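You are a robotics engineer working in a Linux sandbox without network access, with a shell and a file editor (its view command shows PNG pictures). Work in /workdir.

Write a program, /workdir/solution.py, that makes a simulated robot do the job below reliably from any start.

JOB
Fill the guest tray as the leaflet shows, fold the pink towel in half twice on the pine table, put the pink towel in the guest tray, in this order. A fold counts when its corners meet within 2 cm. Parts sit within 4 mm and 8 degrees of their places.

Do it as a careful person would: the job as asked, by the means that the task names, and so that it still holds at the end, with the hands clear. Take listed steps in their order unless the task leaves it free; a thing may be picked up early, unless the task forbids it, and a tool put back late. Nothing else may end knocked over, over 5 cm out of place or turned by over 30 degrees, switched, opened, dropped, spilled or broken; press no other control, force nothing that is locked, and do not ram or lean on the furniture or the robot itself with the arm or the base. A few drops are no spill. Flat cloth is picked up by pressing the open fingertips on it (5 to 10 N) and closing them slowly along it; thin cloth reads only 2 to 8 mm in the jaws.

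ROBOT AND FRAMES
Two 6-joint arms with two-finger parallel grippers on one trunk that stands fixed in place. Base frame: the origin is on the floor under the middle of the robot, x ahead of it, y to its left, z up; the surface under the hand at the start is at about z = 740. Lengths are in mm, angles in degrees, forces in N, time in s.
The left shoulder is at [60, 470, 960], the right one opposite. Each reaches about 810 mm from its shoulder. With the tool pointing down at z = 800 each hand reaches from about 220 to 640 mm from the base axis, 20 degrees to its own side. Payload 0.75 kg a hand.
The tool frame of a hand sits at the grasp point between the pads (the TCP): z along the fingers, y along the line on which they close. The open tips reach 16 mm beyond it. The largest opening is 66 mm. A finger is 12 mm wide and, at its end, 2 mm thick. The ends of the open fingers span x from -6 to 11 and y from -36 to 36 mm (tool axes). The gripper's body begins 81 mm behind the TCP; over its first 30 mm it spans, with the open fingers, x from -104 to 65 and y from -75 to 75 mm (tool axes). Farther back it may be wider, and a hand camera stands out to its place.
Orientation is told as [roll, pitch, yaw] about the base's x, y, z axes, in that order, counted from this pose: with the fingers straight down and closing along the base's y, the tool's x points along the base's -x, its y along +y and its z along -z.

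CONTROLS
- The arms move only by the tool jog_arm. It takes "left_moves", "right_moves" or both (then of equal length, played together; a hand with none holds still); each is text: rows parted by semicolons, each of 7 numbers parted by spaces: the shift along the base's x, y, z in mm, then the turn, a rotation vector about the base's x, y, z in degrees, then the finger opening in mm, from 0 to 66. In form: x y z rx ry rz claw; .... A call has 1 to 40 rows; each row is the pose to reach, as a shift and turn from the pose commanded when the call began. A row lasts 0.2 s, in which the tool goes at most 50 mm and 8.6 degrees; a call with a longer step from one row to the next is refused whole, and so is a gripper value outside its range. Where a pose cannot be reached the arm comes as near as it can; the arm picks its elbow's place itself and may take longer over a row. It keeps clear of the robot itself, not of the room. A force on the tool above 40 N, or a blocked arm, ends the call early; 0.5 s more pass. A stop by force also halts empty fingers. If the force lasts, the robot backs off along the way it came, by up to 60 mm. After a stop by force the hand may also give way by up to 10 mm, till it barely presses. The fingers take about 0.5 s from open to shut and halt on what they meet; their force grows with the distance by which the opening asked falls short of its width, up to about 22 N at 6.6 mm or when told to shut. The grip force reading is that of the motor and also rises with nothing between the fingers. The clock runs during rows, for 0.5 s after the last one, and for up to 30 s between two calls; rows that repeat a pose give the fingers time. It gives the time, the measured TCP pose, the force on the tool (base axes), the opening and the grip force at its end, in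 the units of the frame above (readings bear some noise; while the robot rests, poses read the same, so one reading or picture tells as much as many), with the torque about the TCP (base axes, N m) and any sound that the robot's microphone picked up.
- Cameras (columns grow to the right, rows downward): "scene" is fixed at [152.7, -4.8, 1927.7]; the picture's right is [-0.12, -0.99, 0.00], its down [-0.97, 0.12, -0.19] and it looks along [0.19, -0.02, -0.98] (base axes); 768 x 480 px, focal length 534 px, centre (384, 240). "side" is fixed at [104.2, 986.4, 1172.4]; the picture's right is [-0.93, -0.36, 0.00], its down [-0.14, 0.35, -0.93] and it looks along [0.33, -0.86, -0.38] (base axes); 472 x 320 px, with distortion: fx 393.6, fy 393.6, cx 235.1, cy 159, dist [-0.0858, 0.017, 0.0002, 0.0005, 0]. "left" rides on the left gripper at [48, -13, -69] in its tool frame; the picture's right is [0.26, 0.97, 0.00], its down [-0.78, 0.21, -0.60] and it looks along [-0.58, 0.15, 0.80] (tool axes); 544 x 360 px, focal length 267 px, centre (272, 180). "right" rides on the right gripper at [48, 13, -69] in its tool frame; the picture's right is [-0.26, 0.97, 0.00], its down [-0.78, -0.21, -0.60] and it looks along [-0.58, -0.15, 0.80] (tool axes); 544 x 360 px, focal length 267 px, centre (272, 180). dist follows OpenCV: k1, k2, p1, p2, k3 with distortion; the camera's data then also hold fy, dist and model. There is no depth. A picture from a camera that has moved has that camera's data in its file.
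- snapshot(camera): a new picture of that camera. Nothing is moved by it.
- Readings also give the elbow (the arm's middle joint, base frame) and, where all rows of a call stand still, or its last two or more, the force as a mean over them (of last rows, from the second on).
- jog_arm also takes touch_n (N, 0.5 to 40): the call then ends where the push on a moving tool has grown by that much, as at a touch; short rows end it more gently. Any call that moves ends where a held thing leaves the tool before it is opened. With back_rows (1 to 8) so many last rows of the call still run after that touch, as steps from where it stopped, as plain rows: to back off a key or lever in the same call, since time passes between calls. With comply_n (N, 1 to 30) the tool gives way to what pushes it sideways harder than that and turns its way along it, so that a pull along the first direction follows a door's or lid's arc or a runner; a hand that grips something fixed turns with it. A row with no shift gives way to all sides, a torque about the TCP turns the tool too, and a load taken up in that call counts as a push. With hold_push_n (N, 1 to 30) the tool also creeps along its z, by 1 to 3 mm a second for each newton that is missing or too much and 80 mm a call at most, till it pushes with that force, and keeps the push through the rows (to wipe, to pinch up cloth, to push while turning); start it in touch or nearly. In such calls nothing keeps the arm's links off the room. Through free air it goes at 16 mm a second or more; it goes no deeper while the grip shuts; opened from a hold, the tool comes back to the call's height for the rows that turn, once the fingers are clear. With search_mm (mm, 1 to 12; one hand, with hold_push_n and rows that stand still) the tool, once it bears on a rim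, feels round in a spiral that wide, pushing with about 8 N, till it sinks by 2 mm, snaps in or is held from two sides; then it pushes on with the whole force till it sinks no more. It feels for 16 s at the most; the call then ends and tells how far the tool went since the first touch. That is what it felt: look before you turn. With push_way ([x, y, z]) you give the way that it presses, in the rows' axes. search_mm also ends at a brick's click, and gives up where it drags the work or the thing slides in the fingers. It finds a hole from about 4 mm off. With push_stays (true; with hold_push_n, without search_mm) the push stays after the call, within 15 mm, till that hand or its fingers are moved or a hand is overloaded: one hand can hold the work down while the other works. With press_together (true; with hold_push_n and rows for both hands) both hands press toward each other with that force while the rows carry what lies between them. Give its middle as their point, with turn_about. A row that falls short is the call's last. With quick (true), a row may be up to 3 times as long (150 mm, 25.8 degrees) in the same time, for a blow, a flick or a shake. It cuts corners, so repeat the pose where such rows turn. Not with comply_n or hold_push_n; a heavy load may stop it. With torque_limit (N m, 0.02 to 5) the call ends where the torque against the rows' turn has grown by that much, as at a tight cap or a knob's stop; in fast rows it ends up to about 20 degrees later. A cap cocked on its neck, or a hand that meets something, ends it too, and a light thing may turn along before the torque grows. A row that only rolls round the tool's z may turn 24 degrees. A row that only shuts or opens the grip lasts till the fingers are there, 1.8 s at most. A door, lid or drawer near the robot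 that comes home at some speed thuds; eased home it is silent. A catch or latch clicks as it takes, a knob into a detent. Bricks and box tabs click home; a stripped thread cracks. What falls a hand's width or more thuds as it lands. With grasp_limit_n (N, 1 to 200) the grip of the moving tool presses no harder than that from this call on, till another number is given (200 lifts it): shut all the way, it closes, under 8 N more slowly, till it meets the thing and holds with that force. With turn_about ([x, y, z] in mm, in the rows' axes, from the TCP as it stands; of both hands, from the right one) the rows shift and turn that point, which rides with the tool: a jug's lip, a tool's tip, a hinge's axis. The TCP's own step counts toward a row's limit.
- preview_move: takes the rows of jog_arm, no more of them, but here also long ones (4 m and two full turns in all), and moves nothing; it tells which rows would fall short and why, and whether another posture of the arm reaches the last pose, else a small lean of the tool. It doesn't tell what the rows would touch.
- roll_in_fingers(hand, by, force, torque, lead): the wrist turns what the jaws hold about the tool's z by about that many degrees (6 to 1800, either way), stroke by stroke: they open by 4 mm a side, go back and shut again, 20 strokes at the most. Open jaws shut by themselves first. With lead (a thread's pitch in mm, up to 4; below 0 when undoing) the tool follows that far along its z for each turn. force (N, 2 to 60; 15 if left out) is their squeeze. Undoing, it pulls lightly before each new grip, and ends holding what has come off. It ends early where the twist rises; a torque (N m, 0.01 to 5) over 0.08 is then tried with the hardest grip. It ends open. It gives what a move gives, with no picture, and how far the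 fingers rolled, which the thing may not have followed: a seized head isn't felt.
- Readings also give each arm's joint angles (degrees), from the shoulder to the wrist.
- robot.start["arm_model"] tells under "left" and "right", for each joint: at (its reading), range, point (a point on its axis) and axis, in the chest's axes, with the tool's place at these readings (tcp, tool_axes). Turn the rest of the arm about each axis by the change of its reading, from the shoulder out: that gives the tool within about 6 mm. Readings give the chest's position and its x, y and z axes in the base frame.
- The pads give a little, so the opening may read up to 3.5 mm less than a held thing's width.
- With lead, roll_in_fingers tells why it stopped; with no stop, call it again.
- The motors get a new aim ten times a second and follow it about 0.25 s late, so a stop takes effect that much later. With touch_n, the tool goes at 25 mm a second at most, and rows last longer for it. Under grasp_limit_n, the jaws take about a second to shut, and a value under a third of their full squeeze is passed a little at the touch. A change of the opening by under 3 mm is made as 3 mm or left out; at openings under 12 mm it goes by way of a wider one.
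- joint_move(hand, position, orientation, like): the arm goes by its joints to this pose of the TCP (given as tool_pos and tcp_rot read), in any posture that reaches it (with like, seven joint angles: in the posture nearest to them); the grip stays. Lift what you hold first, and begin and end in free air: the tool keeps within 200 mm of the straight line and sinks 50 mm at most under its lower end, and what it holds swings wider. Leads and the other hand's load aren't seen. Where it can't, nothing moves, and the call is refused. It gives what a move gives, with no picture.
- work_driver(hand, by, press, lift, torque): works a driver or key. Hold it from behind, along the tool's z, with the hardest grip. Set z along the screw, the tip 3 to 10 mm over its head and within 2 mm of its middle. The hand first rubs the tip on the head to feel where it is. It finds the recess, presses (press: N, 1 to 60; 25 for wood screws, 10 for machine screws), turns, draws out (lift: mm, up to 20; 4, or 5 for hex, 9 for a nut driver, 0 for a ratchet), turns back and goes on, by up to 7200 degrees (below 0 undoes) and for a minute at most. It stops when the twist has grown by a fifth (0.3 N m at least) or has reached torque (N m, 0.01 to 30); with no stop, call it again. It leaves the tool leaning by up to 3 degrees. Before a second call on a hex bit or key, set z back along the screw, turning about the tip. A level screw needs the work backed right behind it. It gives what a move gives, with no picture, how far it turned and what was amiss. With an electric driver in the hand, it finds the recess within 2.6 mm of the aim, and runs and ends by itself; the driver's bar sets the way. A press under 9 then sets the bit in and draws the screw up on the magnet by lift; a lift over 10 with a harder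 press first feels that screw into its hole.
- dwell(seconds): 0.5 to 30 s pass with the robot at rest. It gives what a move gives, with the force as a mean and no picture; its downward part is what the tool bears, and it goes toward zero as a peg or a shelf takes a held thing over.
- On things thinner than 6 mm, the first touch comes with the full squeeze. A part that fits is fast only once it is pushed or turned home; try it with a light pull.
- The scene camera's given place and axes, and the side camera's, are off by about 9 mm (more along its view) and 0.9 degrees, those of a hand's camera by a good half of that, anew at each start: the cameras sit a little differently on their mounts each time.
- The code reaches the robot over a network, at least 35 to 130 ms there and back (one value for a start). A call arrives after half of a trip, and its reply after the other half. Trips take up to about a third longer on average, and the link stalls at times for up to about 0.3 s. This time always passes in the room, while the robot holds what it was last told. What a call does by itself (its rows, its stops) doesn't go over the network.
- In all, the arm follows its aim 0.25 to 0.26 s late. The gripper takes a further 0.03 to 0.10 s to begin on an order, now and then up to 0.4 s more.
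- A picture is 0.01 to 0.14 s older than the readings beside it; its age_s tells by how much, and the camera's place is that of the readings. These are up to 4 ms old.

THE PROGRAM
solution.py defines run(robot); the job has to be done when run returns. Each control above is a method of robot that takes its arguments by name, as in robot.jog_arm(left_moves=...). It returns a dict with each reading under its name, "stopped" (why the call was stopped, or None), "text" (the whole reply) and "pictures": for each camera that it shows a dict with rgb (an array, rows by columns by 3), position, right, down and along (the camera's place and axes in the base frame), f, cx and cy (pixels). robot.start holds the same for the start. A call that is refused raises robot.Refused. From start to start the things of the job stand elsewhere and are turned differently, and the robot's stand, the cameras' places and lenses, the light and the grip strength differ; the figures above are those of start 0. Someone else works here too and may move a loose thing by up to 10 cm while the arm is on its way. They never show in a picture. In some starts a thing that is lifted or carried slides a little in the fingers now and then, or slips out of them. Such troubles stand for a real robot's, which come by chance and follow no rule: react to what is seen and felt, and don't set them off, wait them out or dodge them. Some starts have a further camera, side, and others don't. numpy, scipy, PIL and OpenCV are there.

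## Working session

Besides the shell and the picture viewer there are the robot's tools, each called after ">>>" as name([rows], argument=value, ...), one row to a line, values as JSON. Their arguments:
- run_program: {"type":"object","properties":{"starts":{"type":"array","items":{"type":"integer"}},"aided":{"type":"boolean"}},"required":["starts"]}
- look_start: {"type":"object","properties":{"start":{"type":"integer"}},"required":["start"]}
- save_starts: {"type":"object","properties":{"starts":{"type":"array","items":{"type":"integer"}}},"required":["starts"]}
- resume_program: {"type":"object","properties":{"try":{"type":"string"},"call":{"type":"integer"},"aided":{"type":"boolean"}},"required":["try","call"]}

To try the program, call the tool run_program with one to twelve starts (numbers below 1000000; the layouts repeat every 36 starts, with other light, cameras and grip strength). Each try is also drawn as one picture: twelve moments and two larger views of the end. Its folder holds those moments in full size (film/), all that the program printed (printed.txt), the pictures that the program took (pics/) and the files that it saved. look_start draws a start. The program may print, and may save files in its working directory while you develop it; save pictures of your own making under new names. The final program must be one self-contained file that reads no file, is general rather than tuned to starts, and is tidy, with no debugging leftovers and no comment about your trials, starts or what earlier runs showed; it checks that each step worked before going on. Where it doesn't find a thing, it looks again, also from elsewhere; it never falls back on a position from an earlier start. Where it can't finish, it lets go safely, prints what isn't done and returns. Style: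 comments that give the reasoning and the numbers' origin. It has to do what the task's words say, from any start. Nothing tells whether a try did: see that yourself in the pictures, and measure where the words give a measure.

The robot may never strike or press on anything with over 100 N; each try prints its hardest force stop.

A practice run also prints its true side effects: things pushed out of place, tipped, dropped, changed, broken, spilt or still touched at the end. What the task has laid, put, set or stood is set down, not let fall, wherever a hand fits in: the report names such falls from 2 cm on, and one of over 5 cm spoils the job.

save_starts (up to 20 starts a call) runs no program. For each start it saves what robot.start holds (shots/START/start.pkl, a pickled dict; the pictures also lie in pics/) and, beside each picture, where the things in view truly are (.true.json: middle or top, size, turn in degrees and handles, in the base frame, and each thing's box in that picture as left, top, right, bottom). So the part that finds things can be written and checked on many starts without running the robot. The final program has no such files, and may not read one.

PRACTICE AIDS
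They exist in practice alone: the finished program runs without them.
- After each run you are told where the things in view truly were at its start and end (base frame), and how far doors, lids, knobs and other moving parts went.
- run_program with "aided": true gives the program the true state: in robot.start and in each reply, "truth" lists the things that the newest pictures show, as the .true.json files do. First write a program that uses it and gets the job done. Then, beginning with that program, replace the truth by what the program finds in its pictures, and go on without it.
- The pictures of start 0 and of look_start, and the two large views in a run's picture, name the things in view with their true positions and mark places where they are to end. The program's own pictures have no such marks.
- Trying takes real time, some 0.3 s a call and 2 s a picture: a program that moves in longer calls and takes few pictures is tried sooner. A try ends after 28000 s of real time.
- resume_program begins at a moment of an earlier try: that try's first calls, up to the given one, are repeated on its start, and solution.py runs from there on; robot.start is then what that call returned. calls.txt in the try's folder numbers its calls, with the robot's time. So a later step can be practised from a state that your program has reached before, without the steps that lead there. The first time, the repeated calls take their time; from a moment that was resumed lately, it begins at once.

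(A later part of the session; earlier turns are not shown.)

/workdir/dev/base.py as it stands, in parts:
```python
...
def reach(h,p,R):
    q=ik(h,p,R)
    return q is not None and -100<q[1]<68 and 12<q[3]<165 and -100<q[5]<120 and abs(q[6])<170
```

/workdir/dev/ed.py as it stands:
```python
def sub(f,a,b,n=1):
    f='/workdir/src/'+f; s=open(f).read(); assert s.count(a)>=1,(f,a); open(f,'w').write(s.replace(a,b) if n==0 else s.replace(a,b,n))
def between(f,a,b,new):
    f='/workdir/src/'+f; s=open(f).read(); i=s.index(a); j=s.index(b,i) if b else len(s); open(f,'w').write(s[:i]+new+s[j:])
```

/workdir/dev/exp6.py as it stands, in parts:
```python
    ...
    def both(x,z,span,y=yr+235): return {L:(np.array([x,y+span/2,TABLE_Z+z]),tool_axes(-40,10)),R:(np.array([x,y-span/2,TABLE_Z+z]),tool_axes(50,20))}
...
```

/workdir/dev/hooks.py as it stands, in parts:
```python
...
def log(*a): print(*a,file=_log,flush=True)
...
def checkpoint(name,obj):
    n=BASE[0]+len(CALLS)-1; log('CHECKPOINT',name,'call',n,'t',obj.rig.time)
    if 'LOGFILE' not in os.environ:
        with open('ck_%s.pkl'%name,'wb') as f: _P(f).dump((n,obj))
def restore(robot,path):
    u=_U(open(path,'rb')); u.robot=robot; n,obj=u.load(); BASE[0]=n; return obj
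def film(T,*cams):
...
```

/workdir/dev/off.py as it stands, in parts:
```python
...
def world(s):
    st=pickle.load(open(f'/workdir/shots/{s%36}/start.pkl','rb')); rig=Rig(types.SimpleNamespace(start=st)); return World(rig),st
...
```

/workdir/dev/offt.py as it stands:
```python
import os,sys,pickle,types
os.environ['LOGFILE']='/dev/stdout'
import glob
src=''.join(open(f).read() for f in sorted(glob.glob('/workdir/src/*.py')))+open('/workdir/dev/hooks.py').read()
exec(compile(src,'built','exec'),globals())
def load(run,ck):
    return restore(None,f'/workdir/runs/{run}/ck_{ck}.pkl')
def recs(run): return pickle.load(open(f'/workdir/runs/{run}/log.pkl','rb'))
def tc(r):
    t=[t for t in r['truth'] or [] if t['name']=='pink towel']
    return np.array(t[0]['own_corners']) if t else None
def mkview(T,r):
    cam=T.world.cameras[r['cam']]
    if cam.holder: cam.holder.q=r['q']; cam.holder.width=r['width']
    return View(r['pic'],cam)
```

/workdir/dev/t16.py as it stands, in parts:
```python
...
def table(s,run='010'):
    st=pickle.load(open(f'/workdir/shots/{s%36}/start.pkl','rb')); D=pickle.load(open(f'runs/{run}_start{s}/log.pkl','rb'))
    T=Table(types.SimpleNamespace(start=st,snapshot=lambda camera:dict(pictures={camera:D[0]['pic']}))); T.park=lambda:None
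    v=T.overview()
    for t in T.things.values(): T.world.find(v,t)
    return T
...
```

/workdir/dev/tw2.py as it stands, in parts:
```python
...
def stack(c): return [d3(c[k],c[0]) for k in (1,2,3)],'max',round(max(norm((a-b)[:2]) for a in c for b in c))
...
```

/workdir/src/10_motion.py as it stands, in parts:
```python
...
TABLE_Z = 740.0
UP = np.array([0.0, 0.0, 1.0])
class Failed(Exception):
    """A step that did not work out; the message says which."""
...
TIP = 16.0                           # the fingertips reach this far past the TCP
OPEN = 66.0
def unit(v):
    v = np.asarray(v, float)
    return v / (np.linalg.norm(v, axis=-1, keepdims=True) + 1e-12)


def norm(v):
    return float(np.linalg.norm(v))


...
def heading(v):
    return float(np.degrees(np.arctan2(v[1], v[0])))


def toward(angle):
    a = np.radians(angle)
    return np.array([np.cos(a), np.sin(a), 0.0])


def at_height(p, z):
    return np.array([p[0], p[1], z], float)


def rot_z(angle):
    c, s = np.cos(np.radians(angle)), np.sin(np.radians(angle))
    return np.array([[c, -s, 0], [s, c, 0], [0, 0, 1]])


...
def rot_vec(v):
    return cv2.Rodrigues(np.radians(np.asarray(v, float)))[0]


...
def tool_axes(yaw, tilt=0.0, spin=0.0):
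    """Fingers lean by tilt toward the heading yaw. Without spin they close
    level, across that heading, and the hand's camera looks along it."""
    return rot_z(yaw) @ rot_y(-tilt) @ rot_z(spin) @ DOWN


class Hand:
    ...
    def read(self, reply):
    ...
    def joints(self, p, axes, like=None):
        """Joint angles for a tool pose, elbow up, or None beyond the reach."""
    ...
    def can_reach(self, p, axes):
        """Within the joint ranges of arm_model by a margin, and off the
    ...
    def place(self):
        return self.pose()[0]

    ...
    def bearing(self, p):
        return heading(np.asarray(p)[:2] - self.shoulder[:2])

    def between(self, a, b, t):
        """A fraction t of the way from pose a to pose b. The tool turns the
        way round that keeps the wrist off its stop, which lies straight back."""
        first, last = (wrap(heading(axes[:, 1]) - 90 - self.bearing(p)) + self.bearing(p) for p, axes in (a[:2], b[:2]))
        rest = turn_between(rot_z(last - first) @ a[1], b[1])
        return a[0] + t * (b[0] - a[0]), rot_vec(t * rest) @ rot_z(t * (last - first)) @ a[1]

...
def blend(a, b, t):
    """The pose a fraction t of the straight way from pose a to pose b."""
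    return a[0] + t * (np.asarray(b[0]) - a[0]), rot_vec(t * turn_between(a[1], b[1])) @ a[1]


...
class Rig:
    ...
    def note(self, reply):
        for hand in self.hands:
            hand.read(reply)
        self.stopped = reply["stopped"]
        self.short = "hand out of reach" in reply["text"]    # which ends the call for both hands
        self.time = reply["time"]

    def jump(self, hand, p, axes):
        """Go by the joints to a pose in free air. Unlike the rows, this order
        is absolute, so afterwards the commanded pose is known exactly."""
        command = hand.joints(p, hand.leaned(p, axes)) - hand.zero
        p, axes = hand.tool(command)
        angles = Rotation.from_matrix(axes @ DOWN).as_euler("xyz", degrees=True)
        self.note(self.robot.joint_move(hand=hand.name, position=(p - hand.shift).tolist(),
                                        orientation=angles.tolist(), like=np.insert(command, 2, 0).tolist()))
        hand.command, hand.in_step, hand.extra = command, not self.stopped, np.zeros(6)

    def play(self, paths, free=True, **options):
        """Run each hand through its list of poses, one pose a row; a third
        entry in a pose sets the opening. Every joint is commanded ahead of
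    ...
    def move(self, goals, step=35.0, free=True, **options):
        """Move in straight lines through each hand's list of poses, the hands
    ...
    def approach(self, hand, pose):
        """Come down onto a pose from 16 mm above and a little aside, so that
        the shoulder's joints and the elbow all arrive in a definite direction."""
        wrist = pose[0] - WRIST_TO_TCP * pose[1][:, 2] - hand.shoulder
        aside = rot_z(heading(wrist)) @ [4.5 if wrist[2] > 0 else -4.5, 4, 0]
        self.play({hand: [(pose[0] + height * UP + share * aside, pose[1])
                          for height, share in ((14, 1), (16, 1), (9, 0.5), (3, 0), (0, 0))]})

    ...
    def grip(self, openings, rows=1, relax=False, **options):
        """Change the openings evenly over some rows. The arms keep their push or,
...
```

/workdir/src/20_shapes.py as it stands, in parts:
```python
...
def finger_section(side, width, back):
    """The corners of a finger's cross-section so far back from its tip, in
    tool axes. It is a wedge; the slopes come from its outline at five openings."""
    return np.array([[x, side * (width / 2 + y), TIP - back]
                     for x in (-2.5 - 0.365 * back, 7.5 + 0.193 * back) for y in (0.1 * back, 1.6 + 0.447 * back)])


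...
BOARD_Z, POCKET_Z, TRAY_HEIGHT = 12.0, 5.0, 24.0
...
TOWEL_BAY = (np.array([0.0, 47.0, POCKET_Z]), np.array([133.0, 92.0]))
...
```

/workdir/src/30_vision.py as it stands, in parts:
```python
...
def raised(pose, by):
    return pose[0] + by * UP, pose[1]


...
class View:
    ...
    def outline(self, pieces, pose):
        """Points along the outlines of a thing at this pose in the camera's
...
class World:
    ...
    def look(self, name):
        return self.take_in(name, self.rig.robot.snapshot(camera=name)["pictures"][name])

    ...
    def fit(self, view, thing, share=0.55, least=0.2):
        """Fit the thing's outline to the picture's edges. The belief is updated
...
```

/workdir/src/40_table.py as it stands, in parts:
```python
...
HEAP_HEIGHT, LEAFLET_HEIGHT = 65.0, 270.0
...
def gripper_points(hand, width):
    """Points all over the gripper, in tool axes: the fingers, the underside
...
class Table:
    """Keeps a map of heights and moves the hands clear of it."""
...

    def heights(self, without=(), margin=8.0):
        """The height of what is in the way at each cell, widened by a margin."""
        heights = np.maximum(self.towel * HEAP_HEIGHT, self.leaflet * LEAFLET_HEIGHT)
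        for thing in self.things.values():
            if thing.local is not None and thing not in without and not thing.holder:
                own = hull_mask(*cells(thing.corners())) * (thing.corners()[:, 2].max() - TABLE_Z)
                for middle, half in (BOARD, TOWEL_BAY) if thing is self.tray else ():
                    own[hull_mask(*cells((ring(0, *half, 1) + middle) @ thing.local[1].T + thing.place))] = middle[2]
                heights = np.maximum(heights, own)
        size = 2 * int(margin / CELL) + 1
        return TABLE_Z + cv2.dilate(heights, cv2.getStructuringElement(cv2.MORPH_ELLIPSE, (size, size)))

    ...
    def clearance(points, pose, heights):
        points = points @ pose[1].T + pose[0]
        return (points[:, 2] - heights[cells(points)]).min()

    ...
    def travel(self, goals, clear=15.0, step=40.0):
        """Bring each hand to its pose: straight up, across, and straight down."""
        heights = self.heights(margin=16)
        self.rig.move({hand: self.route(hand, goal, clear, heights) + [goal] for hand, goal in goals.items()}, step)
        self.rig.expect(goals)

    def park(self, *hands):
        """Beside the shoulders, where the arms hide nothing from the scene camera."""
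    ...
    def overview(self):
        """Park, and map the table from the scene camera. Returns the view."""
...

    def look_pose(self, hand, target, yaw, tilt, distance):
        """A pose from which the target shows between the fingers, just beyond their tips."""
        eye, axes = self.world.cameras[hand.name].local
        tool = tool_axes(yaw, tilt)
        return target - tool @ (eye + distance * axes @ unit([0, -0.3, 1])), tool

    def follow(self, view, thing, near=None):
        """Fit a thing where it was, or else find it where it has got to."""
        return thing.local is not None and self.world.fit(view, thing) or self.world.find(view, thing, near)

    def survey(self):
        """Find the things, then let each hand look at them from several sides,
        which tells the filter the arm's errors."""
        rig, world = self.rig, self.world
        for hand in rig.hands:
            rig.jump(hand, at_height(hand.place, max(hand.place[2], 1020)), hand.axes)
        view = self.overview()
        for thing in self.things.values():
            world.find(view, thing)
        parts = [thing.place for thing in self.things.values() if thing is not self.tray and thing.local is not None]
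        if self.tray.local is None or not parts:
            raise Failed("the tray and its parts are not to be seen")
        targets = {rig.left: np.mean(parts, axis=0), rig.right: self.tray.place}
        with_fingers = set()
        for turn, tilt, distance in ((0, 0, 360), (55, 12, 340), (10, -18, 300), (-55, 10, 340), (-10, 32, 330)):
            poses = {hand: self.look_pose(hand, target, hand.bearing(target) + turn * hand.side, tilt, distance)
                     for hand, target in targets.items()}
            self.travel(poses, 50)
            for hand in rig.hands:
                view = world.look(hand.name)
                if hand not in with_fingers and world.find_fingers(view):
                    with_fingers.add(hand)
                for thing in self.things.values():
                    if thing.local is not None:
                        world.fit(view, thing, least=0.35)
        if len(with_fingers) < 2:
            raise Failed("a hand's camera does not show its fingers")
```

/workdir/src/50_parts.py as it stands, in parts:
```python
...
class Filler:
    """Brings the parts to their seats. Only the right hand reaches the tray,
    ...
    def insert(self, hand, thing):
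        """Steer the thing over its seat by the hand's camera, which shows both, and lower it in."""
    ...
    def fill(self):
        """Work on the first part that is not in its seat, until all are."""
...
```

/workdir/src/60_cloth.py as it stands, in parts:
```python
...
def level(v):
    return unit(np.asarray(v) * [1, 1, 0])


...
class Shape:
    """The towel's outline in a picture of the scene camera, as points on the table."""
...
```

```bash
cd /workdir; python3 - <<'E'
exec(open('dev/ed.py').read())
sub('40_table.py','''    def heights(self, without=(), margin=8.0):
        """The height of what is in the way at each cell, widened by a margin."""
        heights = np.maximum(self.towel * HEAP_HEIGHT, self.leaflet * LEAFLET_HEIGHT)''','''    def heights(self, without=(), margin=8.0, heap=HEAP_HEIGHT):
        """The height of what is in the way at each cell, widened by a margin."""
        heights = np.maximum(self.towel * heap, self.leaflet * LEAFLET_HEIGHT)''')
sub('40_table.py','''    def look_pose(self, hand, target, yaw, tilt, distance):
        """A pose from which the target shows between the fingers, just beyond their tips."""
        eye, axes = self.world.cameras[hand.name].local
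        tool = tool_axes(yaw, tilt)
''','''    def look_pose(self, hand, target, tool, distance):
        """A pose with these tool axes from which the target shows just beyond the fingertips."""
        eye, axes = self.world.cameras[hand.name].local
''')
sub('40_table.py','''self.look_pose(hand, target, hand.bearing(target) + turn * hand.side, tilt, distance)''','''self.look_pose(hand, target, tool_axes(hand.bearing(target) + turn * hand.side, tilt), distance)''')
sub('10_motion.py','''        self.note(self.robot.joint_move(hand=hand.name, position=(p - hand.shift).tolist(),
                                        orientation=angles.tolist(), like=np.insert(command, 2, 0).tolist()))
''','''        try:
            self.note(self.robot.joint_move(hand=hand.name, position=(p - hand.shift).tolist(),
                                            orientation=angles.tolist(), like=np.insert(command, 2, 0).tolist()))
        except self.robot.Refused as refusal:
            raise Failed(str(refusal)) from None
''')
E
cat > src/70_towel.py <<'E'


# --------------------------------------------------------------------------
# Spreading, folding and stowing the towel
# --------------------------------------------------------------------------

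TIPS = np.array([2.5, 0.0, TIP])         # the middle between the fingertips, in tool axes
# Where the towel's near right corner is laid: on the table, clear of the tray, and
# with the far right corner still within the right hand's reach.
HOME = np.array([288.0, -30.0, TABLE_Z])
# The towel is strung out along this x, from where it hangs to where the left hand ends.
STRING_X, HANG_Y, STRING_END = 390.0, -10.0, 480.0
# How far from a corner's tip, or from an edge, the inner finger pins the cloth. Less slips out.
CORNER_DEPTH, TIP_DEPTH, STRIP_DEPTH, PACKET_DEPTH = 34.0, 38.0, 30.0, 48.0
# The strip and the packet are held this far along their end from the corners:
# near enough to steer them, and near enough to the middle to hang straight.
ASIDE = 55.0


def tips(hand):
    return hand.place + hand.axes @ TIPS


def over(spot, axes, height, opening=0.0):
    """The pose with the fingertips round a spot, the lower one so high over the table."""
    lowest = (np.vstack([finger_section(side, opening, 0) for side in (-1, 1)]) @ axes[2]).min()
    return at_height(spot - axes @ TIPS, TABLE_Z + height - lowest), axes


class Stance:
    """Where a hand holds cloth, with the jaws closing along `inward`. The fingers
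    point that way by one of the `leans`, the first if possible. With flip = -1
    the cloth has been turned over, so that the fingers have changed sides."""

    def __init__(self, spot, inward, leans, flip=1, opening=0.0, height=0.0):
        self.spot, self.inward, self.leans, self.flip = spot, inward, leans, flip
        self.opening, self.height = opening, height

    def axes(self, way, tilt, lean):
        return rot_vec(lean * np.cross(self.inward, UP)) @ tool_axes(heading(self.inward) + 90 * way * self.flip, tilt)


class Folder:
    """The towel begins as a heap, in which no corner can be told. But the lowest
    point of a hanging cloth is a corner, and the lowest point when it hangs by
    a corner is the opposite one. From those two it is spread, then folded."""

    def __init__(self, table):
        self.table, self.rig, self.world = table, table.rig, table.world
        self.folds = 0                       # 3 once it has been laid in the tray
        self.rounds = 0

    # ---- holding cloth

    def strain(self, hand, stance, axes, heights):
        pose = over(stance.spot, axes, stance.height, stance.opening)
        # The robot keeps its hands off its own platform, which ends at x = 250.
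        if not (hand.can_reach(*pose) and hand.can_reach(*raised(pose, 40))) or (pose[0] - 60 * axes[:, 2])[0] < 256:
            return np.inf
        if self.table.clearance(gripper_points(hand, stance.opening), raised(pose, 1), heights) < 0:
            return np.inf
        q = hand.joints(*pose) - hand.zero
        return 0.03 * abs(q[5]) + 0.5 * np.maximum([abs(q[5]) - 145, 50 - q[2], 25 - q[4]], 0).sum()

    def choose(self, hand, *stances):
        """The cheapest tool axes for one hold through these stances, and their cost. A tilt
        about the closing line gains reach; it is the same in all, or the cloth would be wrung."""
        heights, best = self.table.heights(heap=0), (np.inf, None)
        for tilt, way in sorted(itertools.product(range(-44, 45, 4), (1, -1)), key=lambda pair: abs(pair[0])):
            cost, chosen = abs(tilt), []
            for stance in stances:
                if cost < best[0]:
                    options = [(abs(lean - stance.leans[0]), stance.axes(way, tilt, lean)) for lean in stance.leans]
                    more, axes = min(((more + self.strain(hand, stance, axes, heights), axes) for more, axes in options),
                                     key=lambda pair: pair[0])
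                    cost, chosen = cost + more, chosen + [axes]
            if cost < best[0]:
                best = (cost, chosen)
        return best

    def plan(self, hand, *stances):
        cost, chosen = self.choose(hand, *stances)
        if cost == np.inf:
            raise Failed("the towel lies out of the %s hand's reach" % hand.name)
        log('  plan',hand.name,'cost %.0f'%cost,[(round(np.degrees(np.arcsin(a[:,2]@s.inward))),np.int32(hand.joints(*over(s.spot,a,0))).tolist()) for a,s in zip(chosen,stances)])
        return chosen

    def pinch(self, strokes, depth, force=6.0):
        """The inner finger pins the cloth so deep inside an edge, while the outer one
        sweeps over the table and lifts the edge against it. Each hand's stroke is
        the edge, the way inward, and the (axes, opening) of each row."""
        rig = self.rig
        rows = {hand: [(*over(edge + inward * (depth - abs(axes[:, 1] @ inward) * opening / 2), axes, 1, opening), opening)
                       for axes, opening in steps] for hand, (edge, inward, steps) in strokes.items()}
        self.table.travel({hand: (*raised(poses[0], 45), poses[0][2]) for hand, poses in rows.items()}, 20)
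        for hand, poses in rows.items():
            rig.approach(hand, raised(poses[0], 3))
        # Five rows give the push time to find the table, whose height is known to 3 mm.
        rig.play({hand: poses[:1] * 4 + poses + poses[-1:] for hand, poses in rows.items()}, False,
                 hold_push_n=force, push_way=[0, 0, -1])
        if any(hand.opening for hand in rows):
            rig.grip({hand: 0 for hand in rows}, 3)
        log('  closed',[(h.width,round((tips(h)-e)@u),round(tips(h)[2]-740)) for h,(e,u,s) in strokes.items()])
        for hand in rows:
            rig.jump(hand, *raised(hand.pose(), 30))
        self.check(*rows)

    @staticmethod
    def closing(axes, opening):
        return [(axes, width) for width in np.linspace(opening, 0, 7)]

    def check(self, *hands):
        """One layer reads 2.2 mm or more in the jaws."""
        if self.rig.stopped:
            raise Failed(self.rig.stopped)
        for hand in hands:
            if hand.width < 1.0:
                raise Failed("the %s hand has lost the towel" % hand.name)

    def haul(self, paths, step=28.0):
        self.rig.move(paths, step, free=False)
        self.check(*paths)

    def release(self, outward):
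        """The outer finger makes way, and the inner one follows to stroke the held flap flat."""
        self.rig.play({hand: [(at_height(hand.place + way * opening / 2, hand.place[2] + abs(hand.axes[2, 1]) * opening / 2),
                               hand.axes, opening) for opening in (9, 18, 27)] for hand, way in outward.items()}, False)
        self.rig.move({hand: [(hand.place + 20 * way + 5 * UP, hand.axes), (hand.place + 22 * way + 60 * UP, hand.axes)]
                       for hand, way in outward.items()}, 15)

    def inspect(self, goals):
        """Measure each hand's corner from close by, with the wrist as it will be at work."""
        self.table.travel({hand: (*self.table.look_pose(hand, corner.place + 30 * corner.inward, axes, 190), OPEN)
                           for hand, (corner, axes) in goals.items()}, 20)
        for hand, (corner, _) in goals.items():
            view = self.world.look(hand.name)
            was=corner.place
            corner.fit(view, 20)
            n=corner.fit(view, 8)
            log('  inspect',hand.name,n,corner.place-was,cerr(corner))
            if n < 2:
                raise Failed("a corner of the towel is not where it was")

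    # ---- spreading

    def take_tip(self, hand, shape, ways):
        """Pinch the outline's farthest point in the first of these ways that the hand
        can reach. Returns whether there was one."""
        for way in ways:
            tip, inward = shape.tip(toward(way))
            if hand.width and self.take(hand, tip, inward):
                return True
        return False

    def take(self, hand, edge, inward, height=0.0):
        cost, chosen = self.choose(hand, Stance(edge + 10 * inward, inward, (8, 14, 20, 3), opening=56, height=height))
        if cost < np.inf:
            log('  take',hand.name,edge,heading(inward),'cost %.0f'%cost)
            self.pinch({hand: (edge, inward, self.closing(chosen[0], 56))}, TIP_DEPTH)
        return cost < np.inf

    def fetch(self, shape):
        """What only the right hand can reach, it brings to the middle of the table."""
        right, middle = self.rig.right, shape.outline.mean(0)
        if not (self.take_tip(right, shape, range(90, 450, 45))
                or any(self.take(right, middle - 10 * toward(way), toward(way), BOARD_Z) for way in (90, 45, 135, 0))):
            raise Failed("the towel lies out of reach")
        self.haul({right: [raised(right.pose(), 200), over(right.place, tool_axes(right.bearing(right.place), 25), 420)]})
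        self.put_down(right, np.array([STRING_X, 90, TABLE_Z]))

    def put_down(self, hand, spot):
        axes = tool_axes(hand.bearing(spot), 30)
        self.rig.move({hand: [over(spot, axes, height) for height in (max(tips(hand)[2] - TABLE_Z, 50), 50)]}, 28, free=False)
        self.rig.grip({hand: 40}, 2)
        self.rig.move({hand: [raised(hand.pose(), 70)]}, 20)

    def string_out(self):
        """Let the towel hang from the left hand, and lay it down as a rope along y."""
        left = self.rig.left
        top, end = np.array([STRING_X, HANG_Y, TABLE_Z + DIAGONAL + 35]), np.array([STRING_X, STRING_END, TABLE_Z + 25])
        hanging, upright = tool_axes(left.bearing(top), 20), tool_axes(0)
        self.haul({left: [raised(left.pose(), 150), (top, hanging)]}, 35)
        self.rig.robot.dwell(seconds=1)
        self.haul({left: [(top - 25 * UP, hanging), (top + 330 * LEFT - 400 * UP, upright), (end, upright)]})

    def take_diagonal(self, shape):
        """Get two opposite corners into the hands. Returns how much cloth is between them."""
        left, right = self.rig.hands
        # Each round begins elsewhere on the outline, so that a tangle is not met the same way twice.
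        if not self.take_tip(left, shape, 125 + 105 * self.rounds + np.arange(0, 360, 30)):
            self.fetch(shape)
            raise Failed("the towel had to be fetched")
        for _ in range(4):
            self.string_out()
            shape = Shape(self.world.look("scene"))
            length = norm((shape.tip(-LEFT)[0] - tips(left))[:2])
            show(self.table,'strung %.0f'%length)
            if length > DIAGONAL - TIP_DEPTH - 25:
                if not self.take_tip(right, shape, [-90]):
                    break
                return length - TIP_DEPTH
            self.release({left: LEFT})
            if not self.take_tip(left, shape, [-90]):
                break
        raise Failed("no two opposite corners of the towel were found")

    def pair(self, axes, middle, x, height, span):
        """A pose for each hand, so far apart along y."""
        return {hand: over(np.array([x, middle + hand.side * span / 2, 0]), axes[hand], height) for hand in self.rig.hands}

    def haul_pair(self, axes, middle, *legs):
        poses = [self.pair(axes, middle, *leg) for leg in legs]
        self.haul({hand: [pose[hand] for pose in poses] for hand in self.rig.hands})

    def spread(self, shape):
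        """Laid down by its diagonal, the towel is two triangles whose apexes lie free.
        The apex nearer to the left hand shares a long edge with the right hand's corner."""
        rig, (left, right) = self.rig, self.rig.hands
        span = self.take_diagonal(shape)
        axes, middle = {left: tool_axes(-40, 10), right: tool_axes(50, 20)}, HOME[1] + LENGTH / 2
        # Slack and a shake let both triangles drop; taut, they would stay rolled up.
        self.haul_pair(axes, middle, (400, 250, span - 110), (430, 400, span - 60))
        shakes = [self.pair(axes, middle, 430 + x, 400 + z, span - 80) for x, z in ([(60, -40)] * 2 + [(-50, 30)] * 2) * 2 + [(0, 0)]]
        rig.play({hand: [poses[hand] for poses in shakes] for hand in rig.hands}, False, quick=True)
        film(self.table,'side')
        self.haul_pair(axes, middle, (550, 330, span - 15), (550, 250, span - 10), (360, 60, span - 10), (295, 12, span - 10))
        self.release({left: LEFT})
        self.table.park(left)
        apex, inward = Shape(self.world.look("scene")).tip(toward(30))
        show(self.table,'triangle %.0f'%norm((apex - tips(right))[:2]))
        if abs(norm((apex - tips(right))[:2]) - (LENGTH - 30)) > 55:
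            raise Failed("the towel has not opened")
        taking, laying = self.plan(left, Stance(apex + 10 * inward, inward, (8, 14, 3), opening=56), self.far_stance(left))
        self.pinch({left: (apex, inward, self.closing(taking, 56))}, TIP_DEPTH)
        self.lay_flat({left: laying, right: self.plan(right, self.far_stance(right))[0]})

    @staticmethod
    def far_stance(hand, flip=1):
        """At a far corner of the towel where it is to lie."""
        inward = level([-1, -hand.side, 0])
        return Stance(HOME + [WIDTH, LENGTH * (hand.side > 0), 0] + 30 * inward, inward, (6, 12, 0), flip)

    def lay_flat(self, axes):
        """Let it hang by a long edge, stand its lower edge down, and draw it out away from the robot."""
        x, span = HOME[0], LENGTH - 42
        self.haul_pair(axes, HOME[1] + LENGTH / 2, (x + 120, 200, span - 30), (x + 90, 320, span - 20))
        film(self.table,'side')
        self.haul_pair(axes, HOME[1] + LENGTH / 2, (x + 10, 305, span), (x, 285, span), (x + 10, 240, span),
                       (x + 190, 50, span), (x + WIDTH - 24, 12, span), (x + WIDTH - 24, 5, span))
        self.release({hand: -self.far_stance(hand).inward for hand in self.rig.hands})

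    def lay_again(self, corners, flip):
        """Take a long edge by its two corners and lay the towel flat once more."""
        plans = {hand: self.plan(hand, self.corner_stance(corner), self.far_stance(hand, flip)) for hand, corner in corners.items()}
        self.pinch_corners(corners, plans)
        self.lay_flat({hand: plans[hand][1] for hand in corners})

    @staticmethod
    def corner_stance(corner):
        return Stance(corner.place + 20 * corner.inward, corner.inward, (6, 10), opening=50)

    def pinch_corners(self, corners, plans):
        self.inspect({hand: (corner, plans[hand][0]) for hand, corner in corners.items()})
        self.pinch({hand: (corner.place, corner.inward, self.closing(plans[hand][0], 50)) for hand, corner in corners.items()},
                   CORNER_DEPTH)

    # ---- folding

    def turn_over(self, ends, rise, height):
        """Swing the held cloth through an arch to each hand's (spot, axes), ending so high."""
        paths = {}
        for hand, (spot, axes) in ends.items():
            start, paths[hand] = tips(hand), []
            for t in np.linspace(0, 1, 15)[1:]:
                done = (1 - np.cos(np.pi * t)) / 4 + t / 2
                paths[hand].append(over(start + done * (spot - start), hand.between(hand.pose(), over(spot, axes, 0), done)[1],
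                                        rise * np.sin(np.pi * t) + 20 + t * (height - 20)))
        self.rig.play(paths, False)
        self.check(*ends)

    def first_fold(self, near, far, plans):
        """The far corners go onto the near ones, which makes a strip along y."""
        rig = self.rig

        def landing(hand):
            # The flap falls 28 mm outward. In the second fold this layer is the inner one and
            # gains 19 mm on the other, so it is laid a little short at both ends.
            return near[hand].place + 28 * near[hand].inward - hand.side * (8 if hand is rig.left else 3) * LEFT

        seen = {hand: corner.place for hand, corner in far.items()}
        self.pinch_corners(far, plans)
        for hand in rig.hands:    # the scene camera errs alike at both corners
            near[hand].place = near[hand].place + far[hand].place - seen[hand]
        # The hands stop short, where the lower corners still show, since those may have been dragged.
        self.turn_over({hand: (landing(hand) + 45 * AHEAD, plans[hand][1]) for hand in rig.hands}, 75, 35)
        for hand in rig.hands:
            was=near[hand].place
            n=near[hand].fit(self.world.look(hand.name), 16, (44, 80) if hand is rig.left else (80, 44))
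            log('  hover',hand.name,n,near[hand].place-was,cerr(near[hand]))
        self.haul({hand: [over(landing(hand), plans[hand][1], height) for height in (22, 12)] for hand in rig.hands}, 12)
        log('  landed',[h.place-over(landing(h),plans[h][1],12)[0] for h in rig.hands])
        self.release({hand: -near[hand].inward for hand in rig.hands})

    @staticmethod
    def end_of(corner, edge):
        """Where the end beside a corner is held, and the way into the cloth there."""
        along, other = corner.edges[edge], corner.edges[1 - edge]
        return corner.place + ASIDE * along, unit(other - along * (along @ other))

    def second_fold(self, corners):
        """The left end goes onto the right one. Only the left hand reaches both."""
        left = self.rig.left

        def stances():
            (edge, inward), (target, back) = self.end_of(corners[3], 0), self.end_of(corners[0], 1)
            # Carrying shifts the upper layers outward by about 10 mm, so they are laid 5 mm short.
            return (Stance(edge + 10 * inward, inward, (14,), opening=44),
                    Stance(target + (STRIP_DEPTH - 3) * back, back, (15, 10, 5, 0, -5, -10), -1, height=18))

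        taking, laying = self.plan(left, *stances())
        self.inspect({left: (corners[0], laying)})
        self.inspect({left: (corners[3], taking)})
        source, target = stances()
        taking, laying = self.plan(left, source, target)
        self.pinch({left: (*self.end_of(corners[3], 0), self.closing(taking, 44))}, STRIP_DEPTH, 5)
        show(self.table,'pinched')
        self.turn_over({left: (target.spot, laying)}, 150, 36)
        self.haul({left: [over(target.spot, laying, 18)]}, 8)
        log('  landed',left.place-over(target.spot,laying,18)[0],left.width)
        self.release({left: -target.inward})

    def stow(self, corner):
        """Take the packet by its open end, which locks the corners together, and lay it along the bay."""
        right, tray = self.rig.right, self.table.tray
        ahead = level(tray.pose()[1][:, 0])
        # The grip is 35 mm inside the packet's end and 15 mm beside its middle.
        spot = tray.place + tray.pose()[1] @ (TOWEL_BAY[0] + [35 - LENGTH / 4, WIDTH / 4 + 2 - ASIDE, 0])

        def plan():
            edge, inward = self.end_of(corner, 1)
            return self.plan(right, Stance(edge + 20 * inward, inward, (20,), opening=60),
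                             Stance(edge + 38 * inward, inward, (45, 41, 37), opening=30),
                             Stance(spot, ahead, (25, 20, 15, 10), height=17))

        self.inspect({right: (corner, plan()[0])})
        first, last, laying = plan()
        edge, inward = self.end_of(corner, 1)
        # The hand leans over as it closes, so that one tip stays on the table and the other on the 20 mm stack.
        stroke = [blend((edge, first), (edge, last), t)[1] for t in np.linspace(0, 1, 7) ** 1.5]
        self.pinch({right: (edge, inward, [(axes, 20 / abs(axes[2, 1])) for axes in stroke])}, PACKET_DEPTH, 5)
        show(self.table,'scooped')
        start, upright = tips(right), rot_z(heading(inward) - heading(ahead)) @ laying
        self.haul({right: [over(start + 30 * inward, upright, 120), over(start + 110 * inward, upright, 250)]}, 20)
        self.haul({right: [over(spot + 175 * ahead, laying, 255)]}, 22)
        show(self.table,'hanging'); film(self.table,'side')
        self.haul({right: [over(spot + along * ahead, laying, height) for along, height in ((172, 205), (50, 75), (0, 35), (0, 17))]}, 20)
        show(self.table,'laid')
        self.rig.grip({right: right.width + 18}, 2)
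        self.rig.move({right: [(right.place - 25 * ahead + 22 * UP, right.axes), (right.place - 30 * ahead + 80 * UP, right.axes)]}, 10)

    # ---- judging, and the next step

    @staticmethod
    def measures(shape, corners, length, width):
        """Whether the towel lies as a rectangle of this size along y and x, with all four corners."""
        if None in corners:
            return False
        sides = [norm(corners[k].place - corners[k - 1].place) for k in range(4)]
        log('  sides',np.int32(sides),'area %.2f'%(shape.area/length/width))
        return (max(abs(sides[0] - length), abs(sides[2] - length) - 15, abs(sides[1] - width), abs(sides[3] - width)) < 22
                and 0.93 < shape.area / (length * width) < 1.2)

    def is_stowed(self, shape):
        inside = (shape.outline - self.table.tray.place) @ self.table.tray.pose()[1] - TOWEL_BAY[0]
        return (np.abs(inside[:, :2]) < TOWEL_BAY[1] + 12).all() and 0.9 < shape.area / (LENGTH * WIDTH / 4) < 1.4

    def step(self, shape):
        """Do what comes next for the towel as it lies."""
        left, right = self.rig.hands
        corners = shape.corners(LAYER * 2 ** min(self.folds, 2))
        show(self.table,'STEP folds %d area %.2f %s'%(self.folds,shape.area/LENGTH/WIDTH,[c and round(c.gap) for c in corners]))
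        if self.folds == 2 and self.measures(shape, corners, LENGTH / 2 + 8, WIDTH / 2 + 8):
            checkpoint('fold2_%d'%self.rounds,self)
            self.stow(corners[0])
            self.folds = 3
            return
        if self.folds == 1 and self.measures(shape, corners, LENGTH, WIDTH / 2 + 4):
            checkpoint('fold1_%d'%self.rounds,self)
            self.second_fold(corners)
            self.folds = 2
            return
        self.folds = 0
        near, far = {right: corners[0], left: corners[3]}, {right: corners[1], left: corners[2]}
        if self.measures(shape, corners, LENGTH, WIDTH):
            costs, plans = zip(*(self.choose(hand, self.corner_stance(far[hand]), Stance(
                near[hand].place + 28 * near[hand].inward, near[hand].inward, (20, 15, 10, 5), -1)) for hand in self.rig.hands))
            if max(costs) < np.inf:
                checkpoint('flat_%d'%self.rounds,self)
                self.first_fold(near, far, dict(zip(self.rig.hands, plans)))
                self.folds = 1
                return
        for edge, flip in ((far, 1), (near, -1)) if shape.area > 0.75 * LENGTH * WIDTH else ():
            if (None not in edge.values() and abs(norm(edge[left].place - edge[right].place) - LENGTH) < 45
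                    and all(self.choose(hand, self.corner_stance(corner), self.far_stance(hand, flip))[0] < np.inf
                            for hand, corner in edge.items())):
                self.lay_again(edge, flip)
                return
        self.spread(shape)

    def recover(self):
        """After a mishap: lay down what is still held."""
        for hand in self.rig.hands:
            if hand.opening == 0 and hand.width < 1.0:
                self.rig.grip({hand: 40})
                self.rig.move({hand: [raised(hand.pose(), 50)]}, 20)
        holding = [hand for hand in self.rig.hands if hand.opening == 0]
        for hand in holding:
            high = tips(hand)[2] > TABLE_Z + 70
            if high:
                self.put_down(hand, np.array([STRING_X + 30, 150 + 130 * hand.side, TABLE_Z]))
            else:
                self.rig.move({hand: [over(tips(hand), hand.axes, 8)]}, 10, free=False)
                self.release({hand: level(self.centre - tips(hand)) * -1})

    def work(self):
        trouble = "it does not come to lie as it should"
        for self.rounds in range(24):
            view = self.table.overview()
            self.table.follow(view, self.table.tray)
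            shape = Shape(view)
            self.centre = shape.outline.mean(0)
            if self.folds == 3 and self.is_stowed(shape):
                return
            try:
                self.step(shape)
            except Failed as failure:
                trouble = str(failure)
                log('FAILED',trouble)
                self.recover()
        raise Failed("the towel is not %s: %s" % ("folded" if self.folds < 2 else "in the tray", trouble))
E
cat > dev/main.py <<'E'
def corners_(): return np.array(TRUTH['pink towel']['own_corners']) if 'pink towel' in TRUTH else None
def cerr(corner):
    c=corners_()
    if c is None: return ''
    d=corner.place-c; d=d[np.linalg.norm(d[:,:2],axis=1)<35]
    return 'err %s'%np.int32(d.round()).tolist()
def show(T,n):
    if 'pink towel' in TRUTH and not n.startswith(('STEP','strung','tri')): film(T,'scene')
    c=corners_(); t=''
    if c is not None:
        D=np.linalg.norm((c[:,None]-c)[...,:2],axis=2); o=np.argsort(c[:,2]+1e3*(c[:,1]>c[:,1].min()+120)); c=c[o]
        t='open %.2f '%TRUTH['pink towel']['lies_open']
        if D.max()<70: t+='stack %s %s max %.0f'%(np.int32(c[0]).tolist(),np.int32(c[1:]-c[0]).tolist(),D.max())
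        elif np.sort(D,1)[:,1].max()<60: t+='pairs %s %s'%(np.int32(c[1]-c[0]).tolist(),np.int32(c[3]-c[2]).tolist())
        else: t+=str(np.int32(c).tolist())
    log(n,'t%.0f'%T.rig.time,t,[h.width for h in T.rig.hands])
@guarded
def run(robot):
    T=Table(robot); T.side='side' in robot.start['pictures']
    T.survey(); F=Filler(T); F.fill(); checkpoint('filled',T); log('FILLED',T.rig.time)
    Folder(T).work(); show(T,'DONE'); F.fill(); print('done',T.rig.time)
E
cat > dev/t25.py <<'E'
exec(open('/workdir/dev/offt.py').read())
exec(open('/workdir/src/70_towel.py').read())
import time
for f in sorted(glob.glob('/workdir/runs/020*/ck_filled.pkl')):
    T=restore(None,f); F=Folder(T); L,R=T.rig.hands; print(f[-28:-14],'tray edge %.0f'%(T.tray.place[1]+146),T.tray.place)
    t=time.time()
    def P(n,h,*s):
        c,a=F.choose(h,*s); print('  ',n,'%.0f'%c,a and [(round(np.degrees(np.arcsin(x[:,2]@k.inward))),np.int32(h.joints(*over(k.spot,x,0))).tolist()) for x,k in zip(a,s)])
    for h in (R,):
        far=F.far_stance(h); far.opening=50; far.leans=(6,10); far.spot=far.spot-10*far.inward+[8,0,0]; u=level([1,-h.side,0])
        P('fold1',h,far,Stance(HOME+[0,LENGTH*(h.side>0),0]+28*u,u,(20,15,10,5),-1))
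    P('fold2',L,Stance(HOME+[55,422,0],-LEFT,(14,),opening=44),Stance(HOME+[55,27,0],LEFT,(15,10,5,0,-5,-10),-1,height=18))
    e=HOME+[55,-8,0]; spot=T.tray.place+T.tray.pose()[1]@(TOWEL_BAY[0]+[35-LENGTH/4,WIDTH/4+2-ASIDE,0])
    P('stow',R,Stance(e+20*LEFT,LEFT,(20,),opening=60),Stance(e+38*LEFT,LEFT,(45,41,37),opening=30),Stance(spot,AHEAD,(25,20,15,10),height=17))
E
python3 dev/t25.py
```

```text
uns/020_start0 tray edge -190 [ 394.7 -336.3  739.8]
   fold1 34 [(5, [39, 64, 45, 11, 42, -10]), (18, [51, 41, 97, 56, 31, -136])]
   fold2 10 [(14, [4, 20, 135, 32, 26, -24]), (10, [60, 62, 45, -4, 80, 61])]
   stow 12 [(20, [52, 43, 88, 21, 34, -143]), (45, [48, 44, 100, 91, 28, 145]), (25, [48, 21, 139, -84, 18, 39])]
ns/020_start17 tray edge -240 [ 453.6 -386.5  740.2]
   fold1 33 [(5, [40, 62, 49, 11, 40, -9]), (18, [52, 40, 98, 57, 30, -135])]
   fold2 12 [(14, [5, 19, 134, 31, 27, -22]), (5, [59, 59, 51, -2, 73, 60])]
   stow 15 [(20, [53, 42, 89, 21, 33, -142]), (45, [48, 43, 101, 92, 27, 145]), (25, [33, 21, 137, -92, 13, 33])]
uns/020_start2 tray edge -189 [ 395.4 -335.5  739.9]
   fold1 33 [(5, [40, 63, 48, 11, 41, -10]), (18, [51, 40, 98, 57, 31, -136])]
   fold2 13 [(14, [5, 19, 136, 32, 26, -23]), (5, [60, 58, 52, -2, 73, 61])]
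   stow 14 [(20, [53, 42, 89, 21, 34, -142]), (45, [48, 43, 101, 92, 28, 145]), (25, [48, 20, 139, -82, 18, 38])]
ns/020_start21 tray edge -193 [ 394.7 -338.6  739.2]
   fold1 32 [(5, [40, 64, 44, 9, 47, -8]), (18, [54, 39, 99, 51, 26, -129])]
   fold2 12 [(14, [5, 19, 135, 31, 27, -22]), (5, [60, 59, 50, -2, 74, 60])]
   stow 14 [(20, [53, 41, 90, 21, 33, -142]), (45, [49, 42, 102, 94, 27, 143]), (25, [49, 20, 141, -85, 18, 42])]
ns/020_start23 tray edge -138 [ 392.5 -284.2  740.4]
   fold1 33 [(5, [40, 62, 49, 11, 40, -9]), (18, [52, 40, 98, 57, 30, -135])]
   fold2 14 [(14, [5, 20, 133, 30, 27, -22]), (5, [59, 60, 48, -2, 75, 60])]
   stow 12 [(20, [53, 42, 89, 21, 33, -142]), (45, [49, 43, 101, 93, 27, 144]), (25, [56, 24, 131, -65, 22, 27])]
uns/020_start3 tray edge -288 [ 449.  -434.3  739.9]
   fold1 32 [(5, [40, 66, 41, 9, 49, -8]), (18, [53, 39, 99, 51, 27, -130])]
   fold2 12 [(14, [5, 20, 134, 31, 27, -23]), (5, [60, 59, 50, -2, 73, 60])]
   stow 22 [(20, [52, 42, 89, 21, 33, 36]), (45, [47, 43, 100, 92, 28, -35]), (15, [19, 19, 137, -29, 9, 138])]
uns/020_start7 tray edge -89 [ 389.1 -235.2  740.3]
   fold1 inf None
   fold2 13 [(14, [5, 20, 135, 32, 26, -24]), (5, [60, 58, 52, -2, 72, 60])]
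   stow 10 [(20, [53, 42, 89, 21, 34, -143]), (45, [48, 43, 101, 92, 28, 145]), (25, [60, 28, 122, -54, 27, 19])]
```

```bash
cd /workdir
python3 - <<'E'
exec(open('dev/ed.py').read())
f='70_towel.py'
between(f,"# Where the towel's near right corner is laid","# The towel is strung out","")
s=open('src/'+f).read(); print(s[:900])
E
cat dev/ed.py
```

```text
# --------------------------------------------------------------------------
# Spreading, folding and stowing the towel
# --------------------------------------------------------------------------

TIPS = np.array([2.5, 0.0, TIP])         # the middle between the fingertips, in tool axes
# The towel is strung out along this x, from where it hangs to where the left hand ends.
STRING_X, HANG_Y, STRING_END = 390.0, -10.0, 480.0
# How far from a corner's tip, or from an edge, the inner finger pins the cloth. Less slips out.
CORNER_DEPTH, TIP_DEPTH, STRIP_DEPTH, PACKET_DEPTH = 34.0, 38.0, 30.0, 48.0
# The strip and the packet are held this far along their end from the corners:
# near enough to steer them, and near enough to the middle to hang straight.
ASIDE = 55.0


def tips(hand):
    return hand.place + hand.axes @ TIPS


def over(spot, axes, height, opening=0.0):
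    """The pose with th
def sub(f,a,b,n=1):
    f='/workdir/src/'+f; s=open(f).read(); assert s.count(a)>=1,(f,a); open(f,'w').write(s.replace(a,b) if n==0 else s.replace(a,b,n))
def between(f,a,b,new):
    f='/workdir/src/'+f; s=open(f).read(); i=s.index(a); j=s.index(b,i) if b else len(s); open(f,'w').write(s[:i]+new+s[j:])
```

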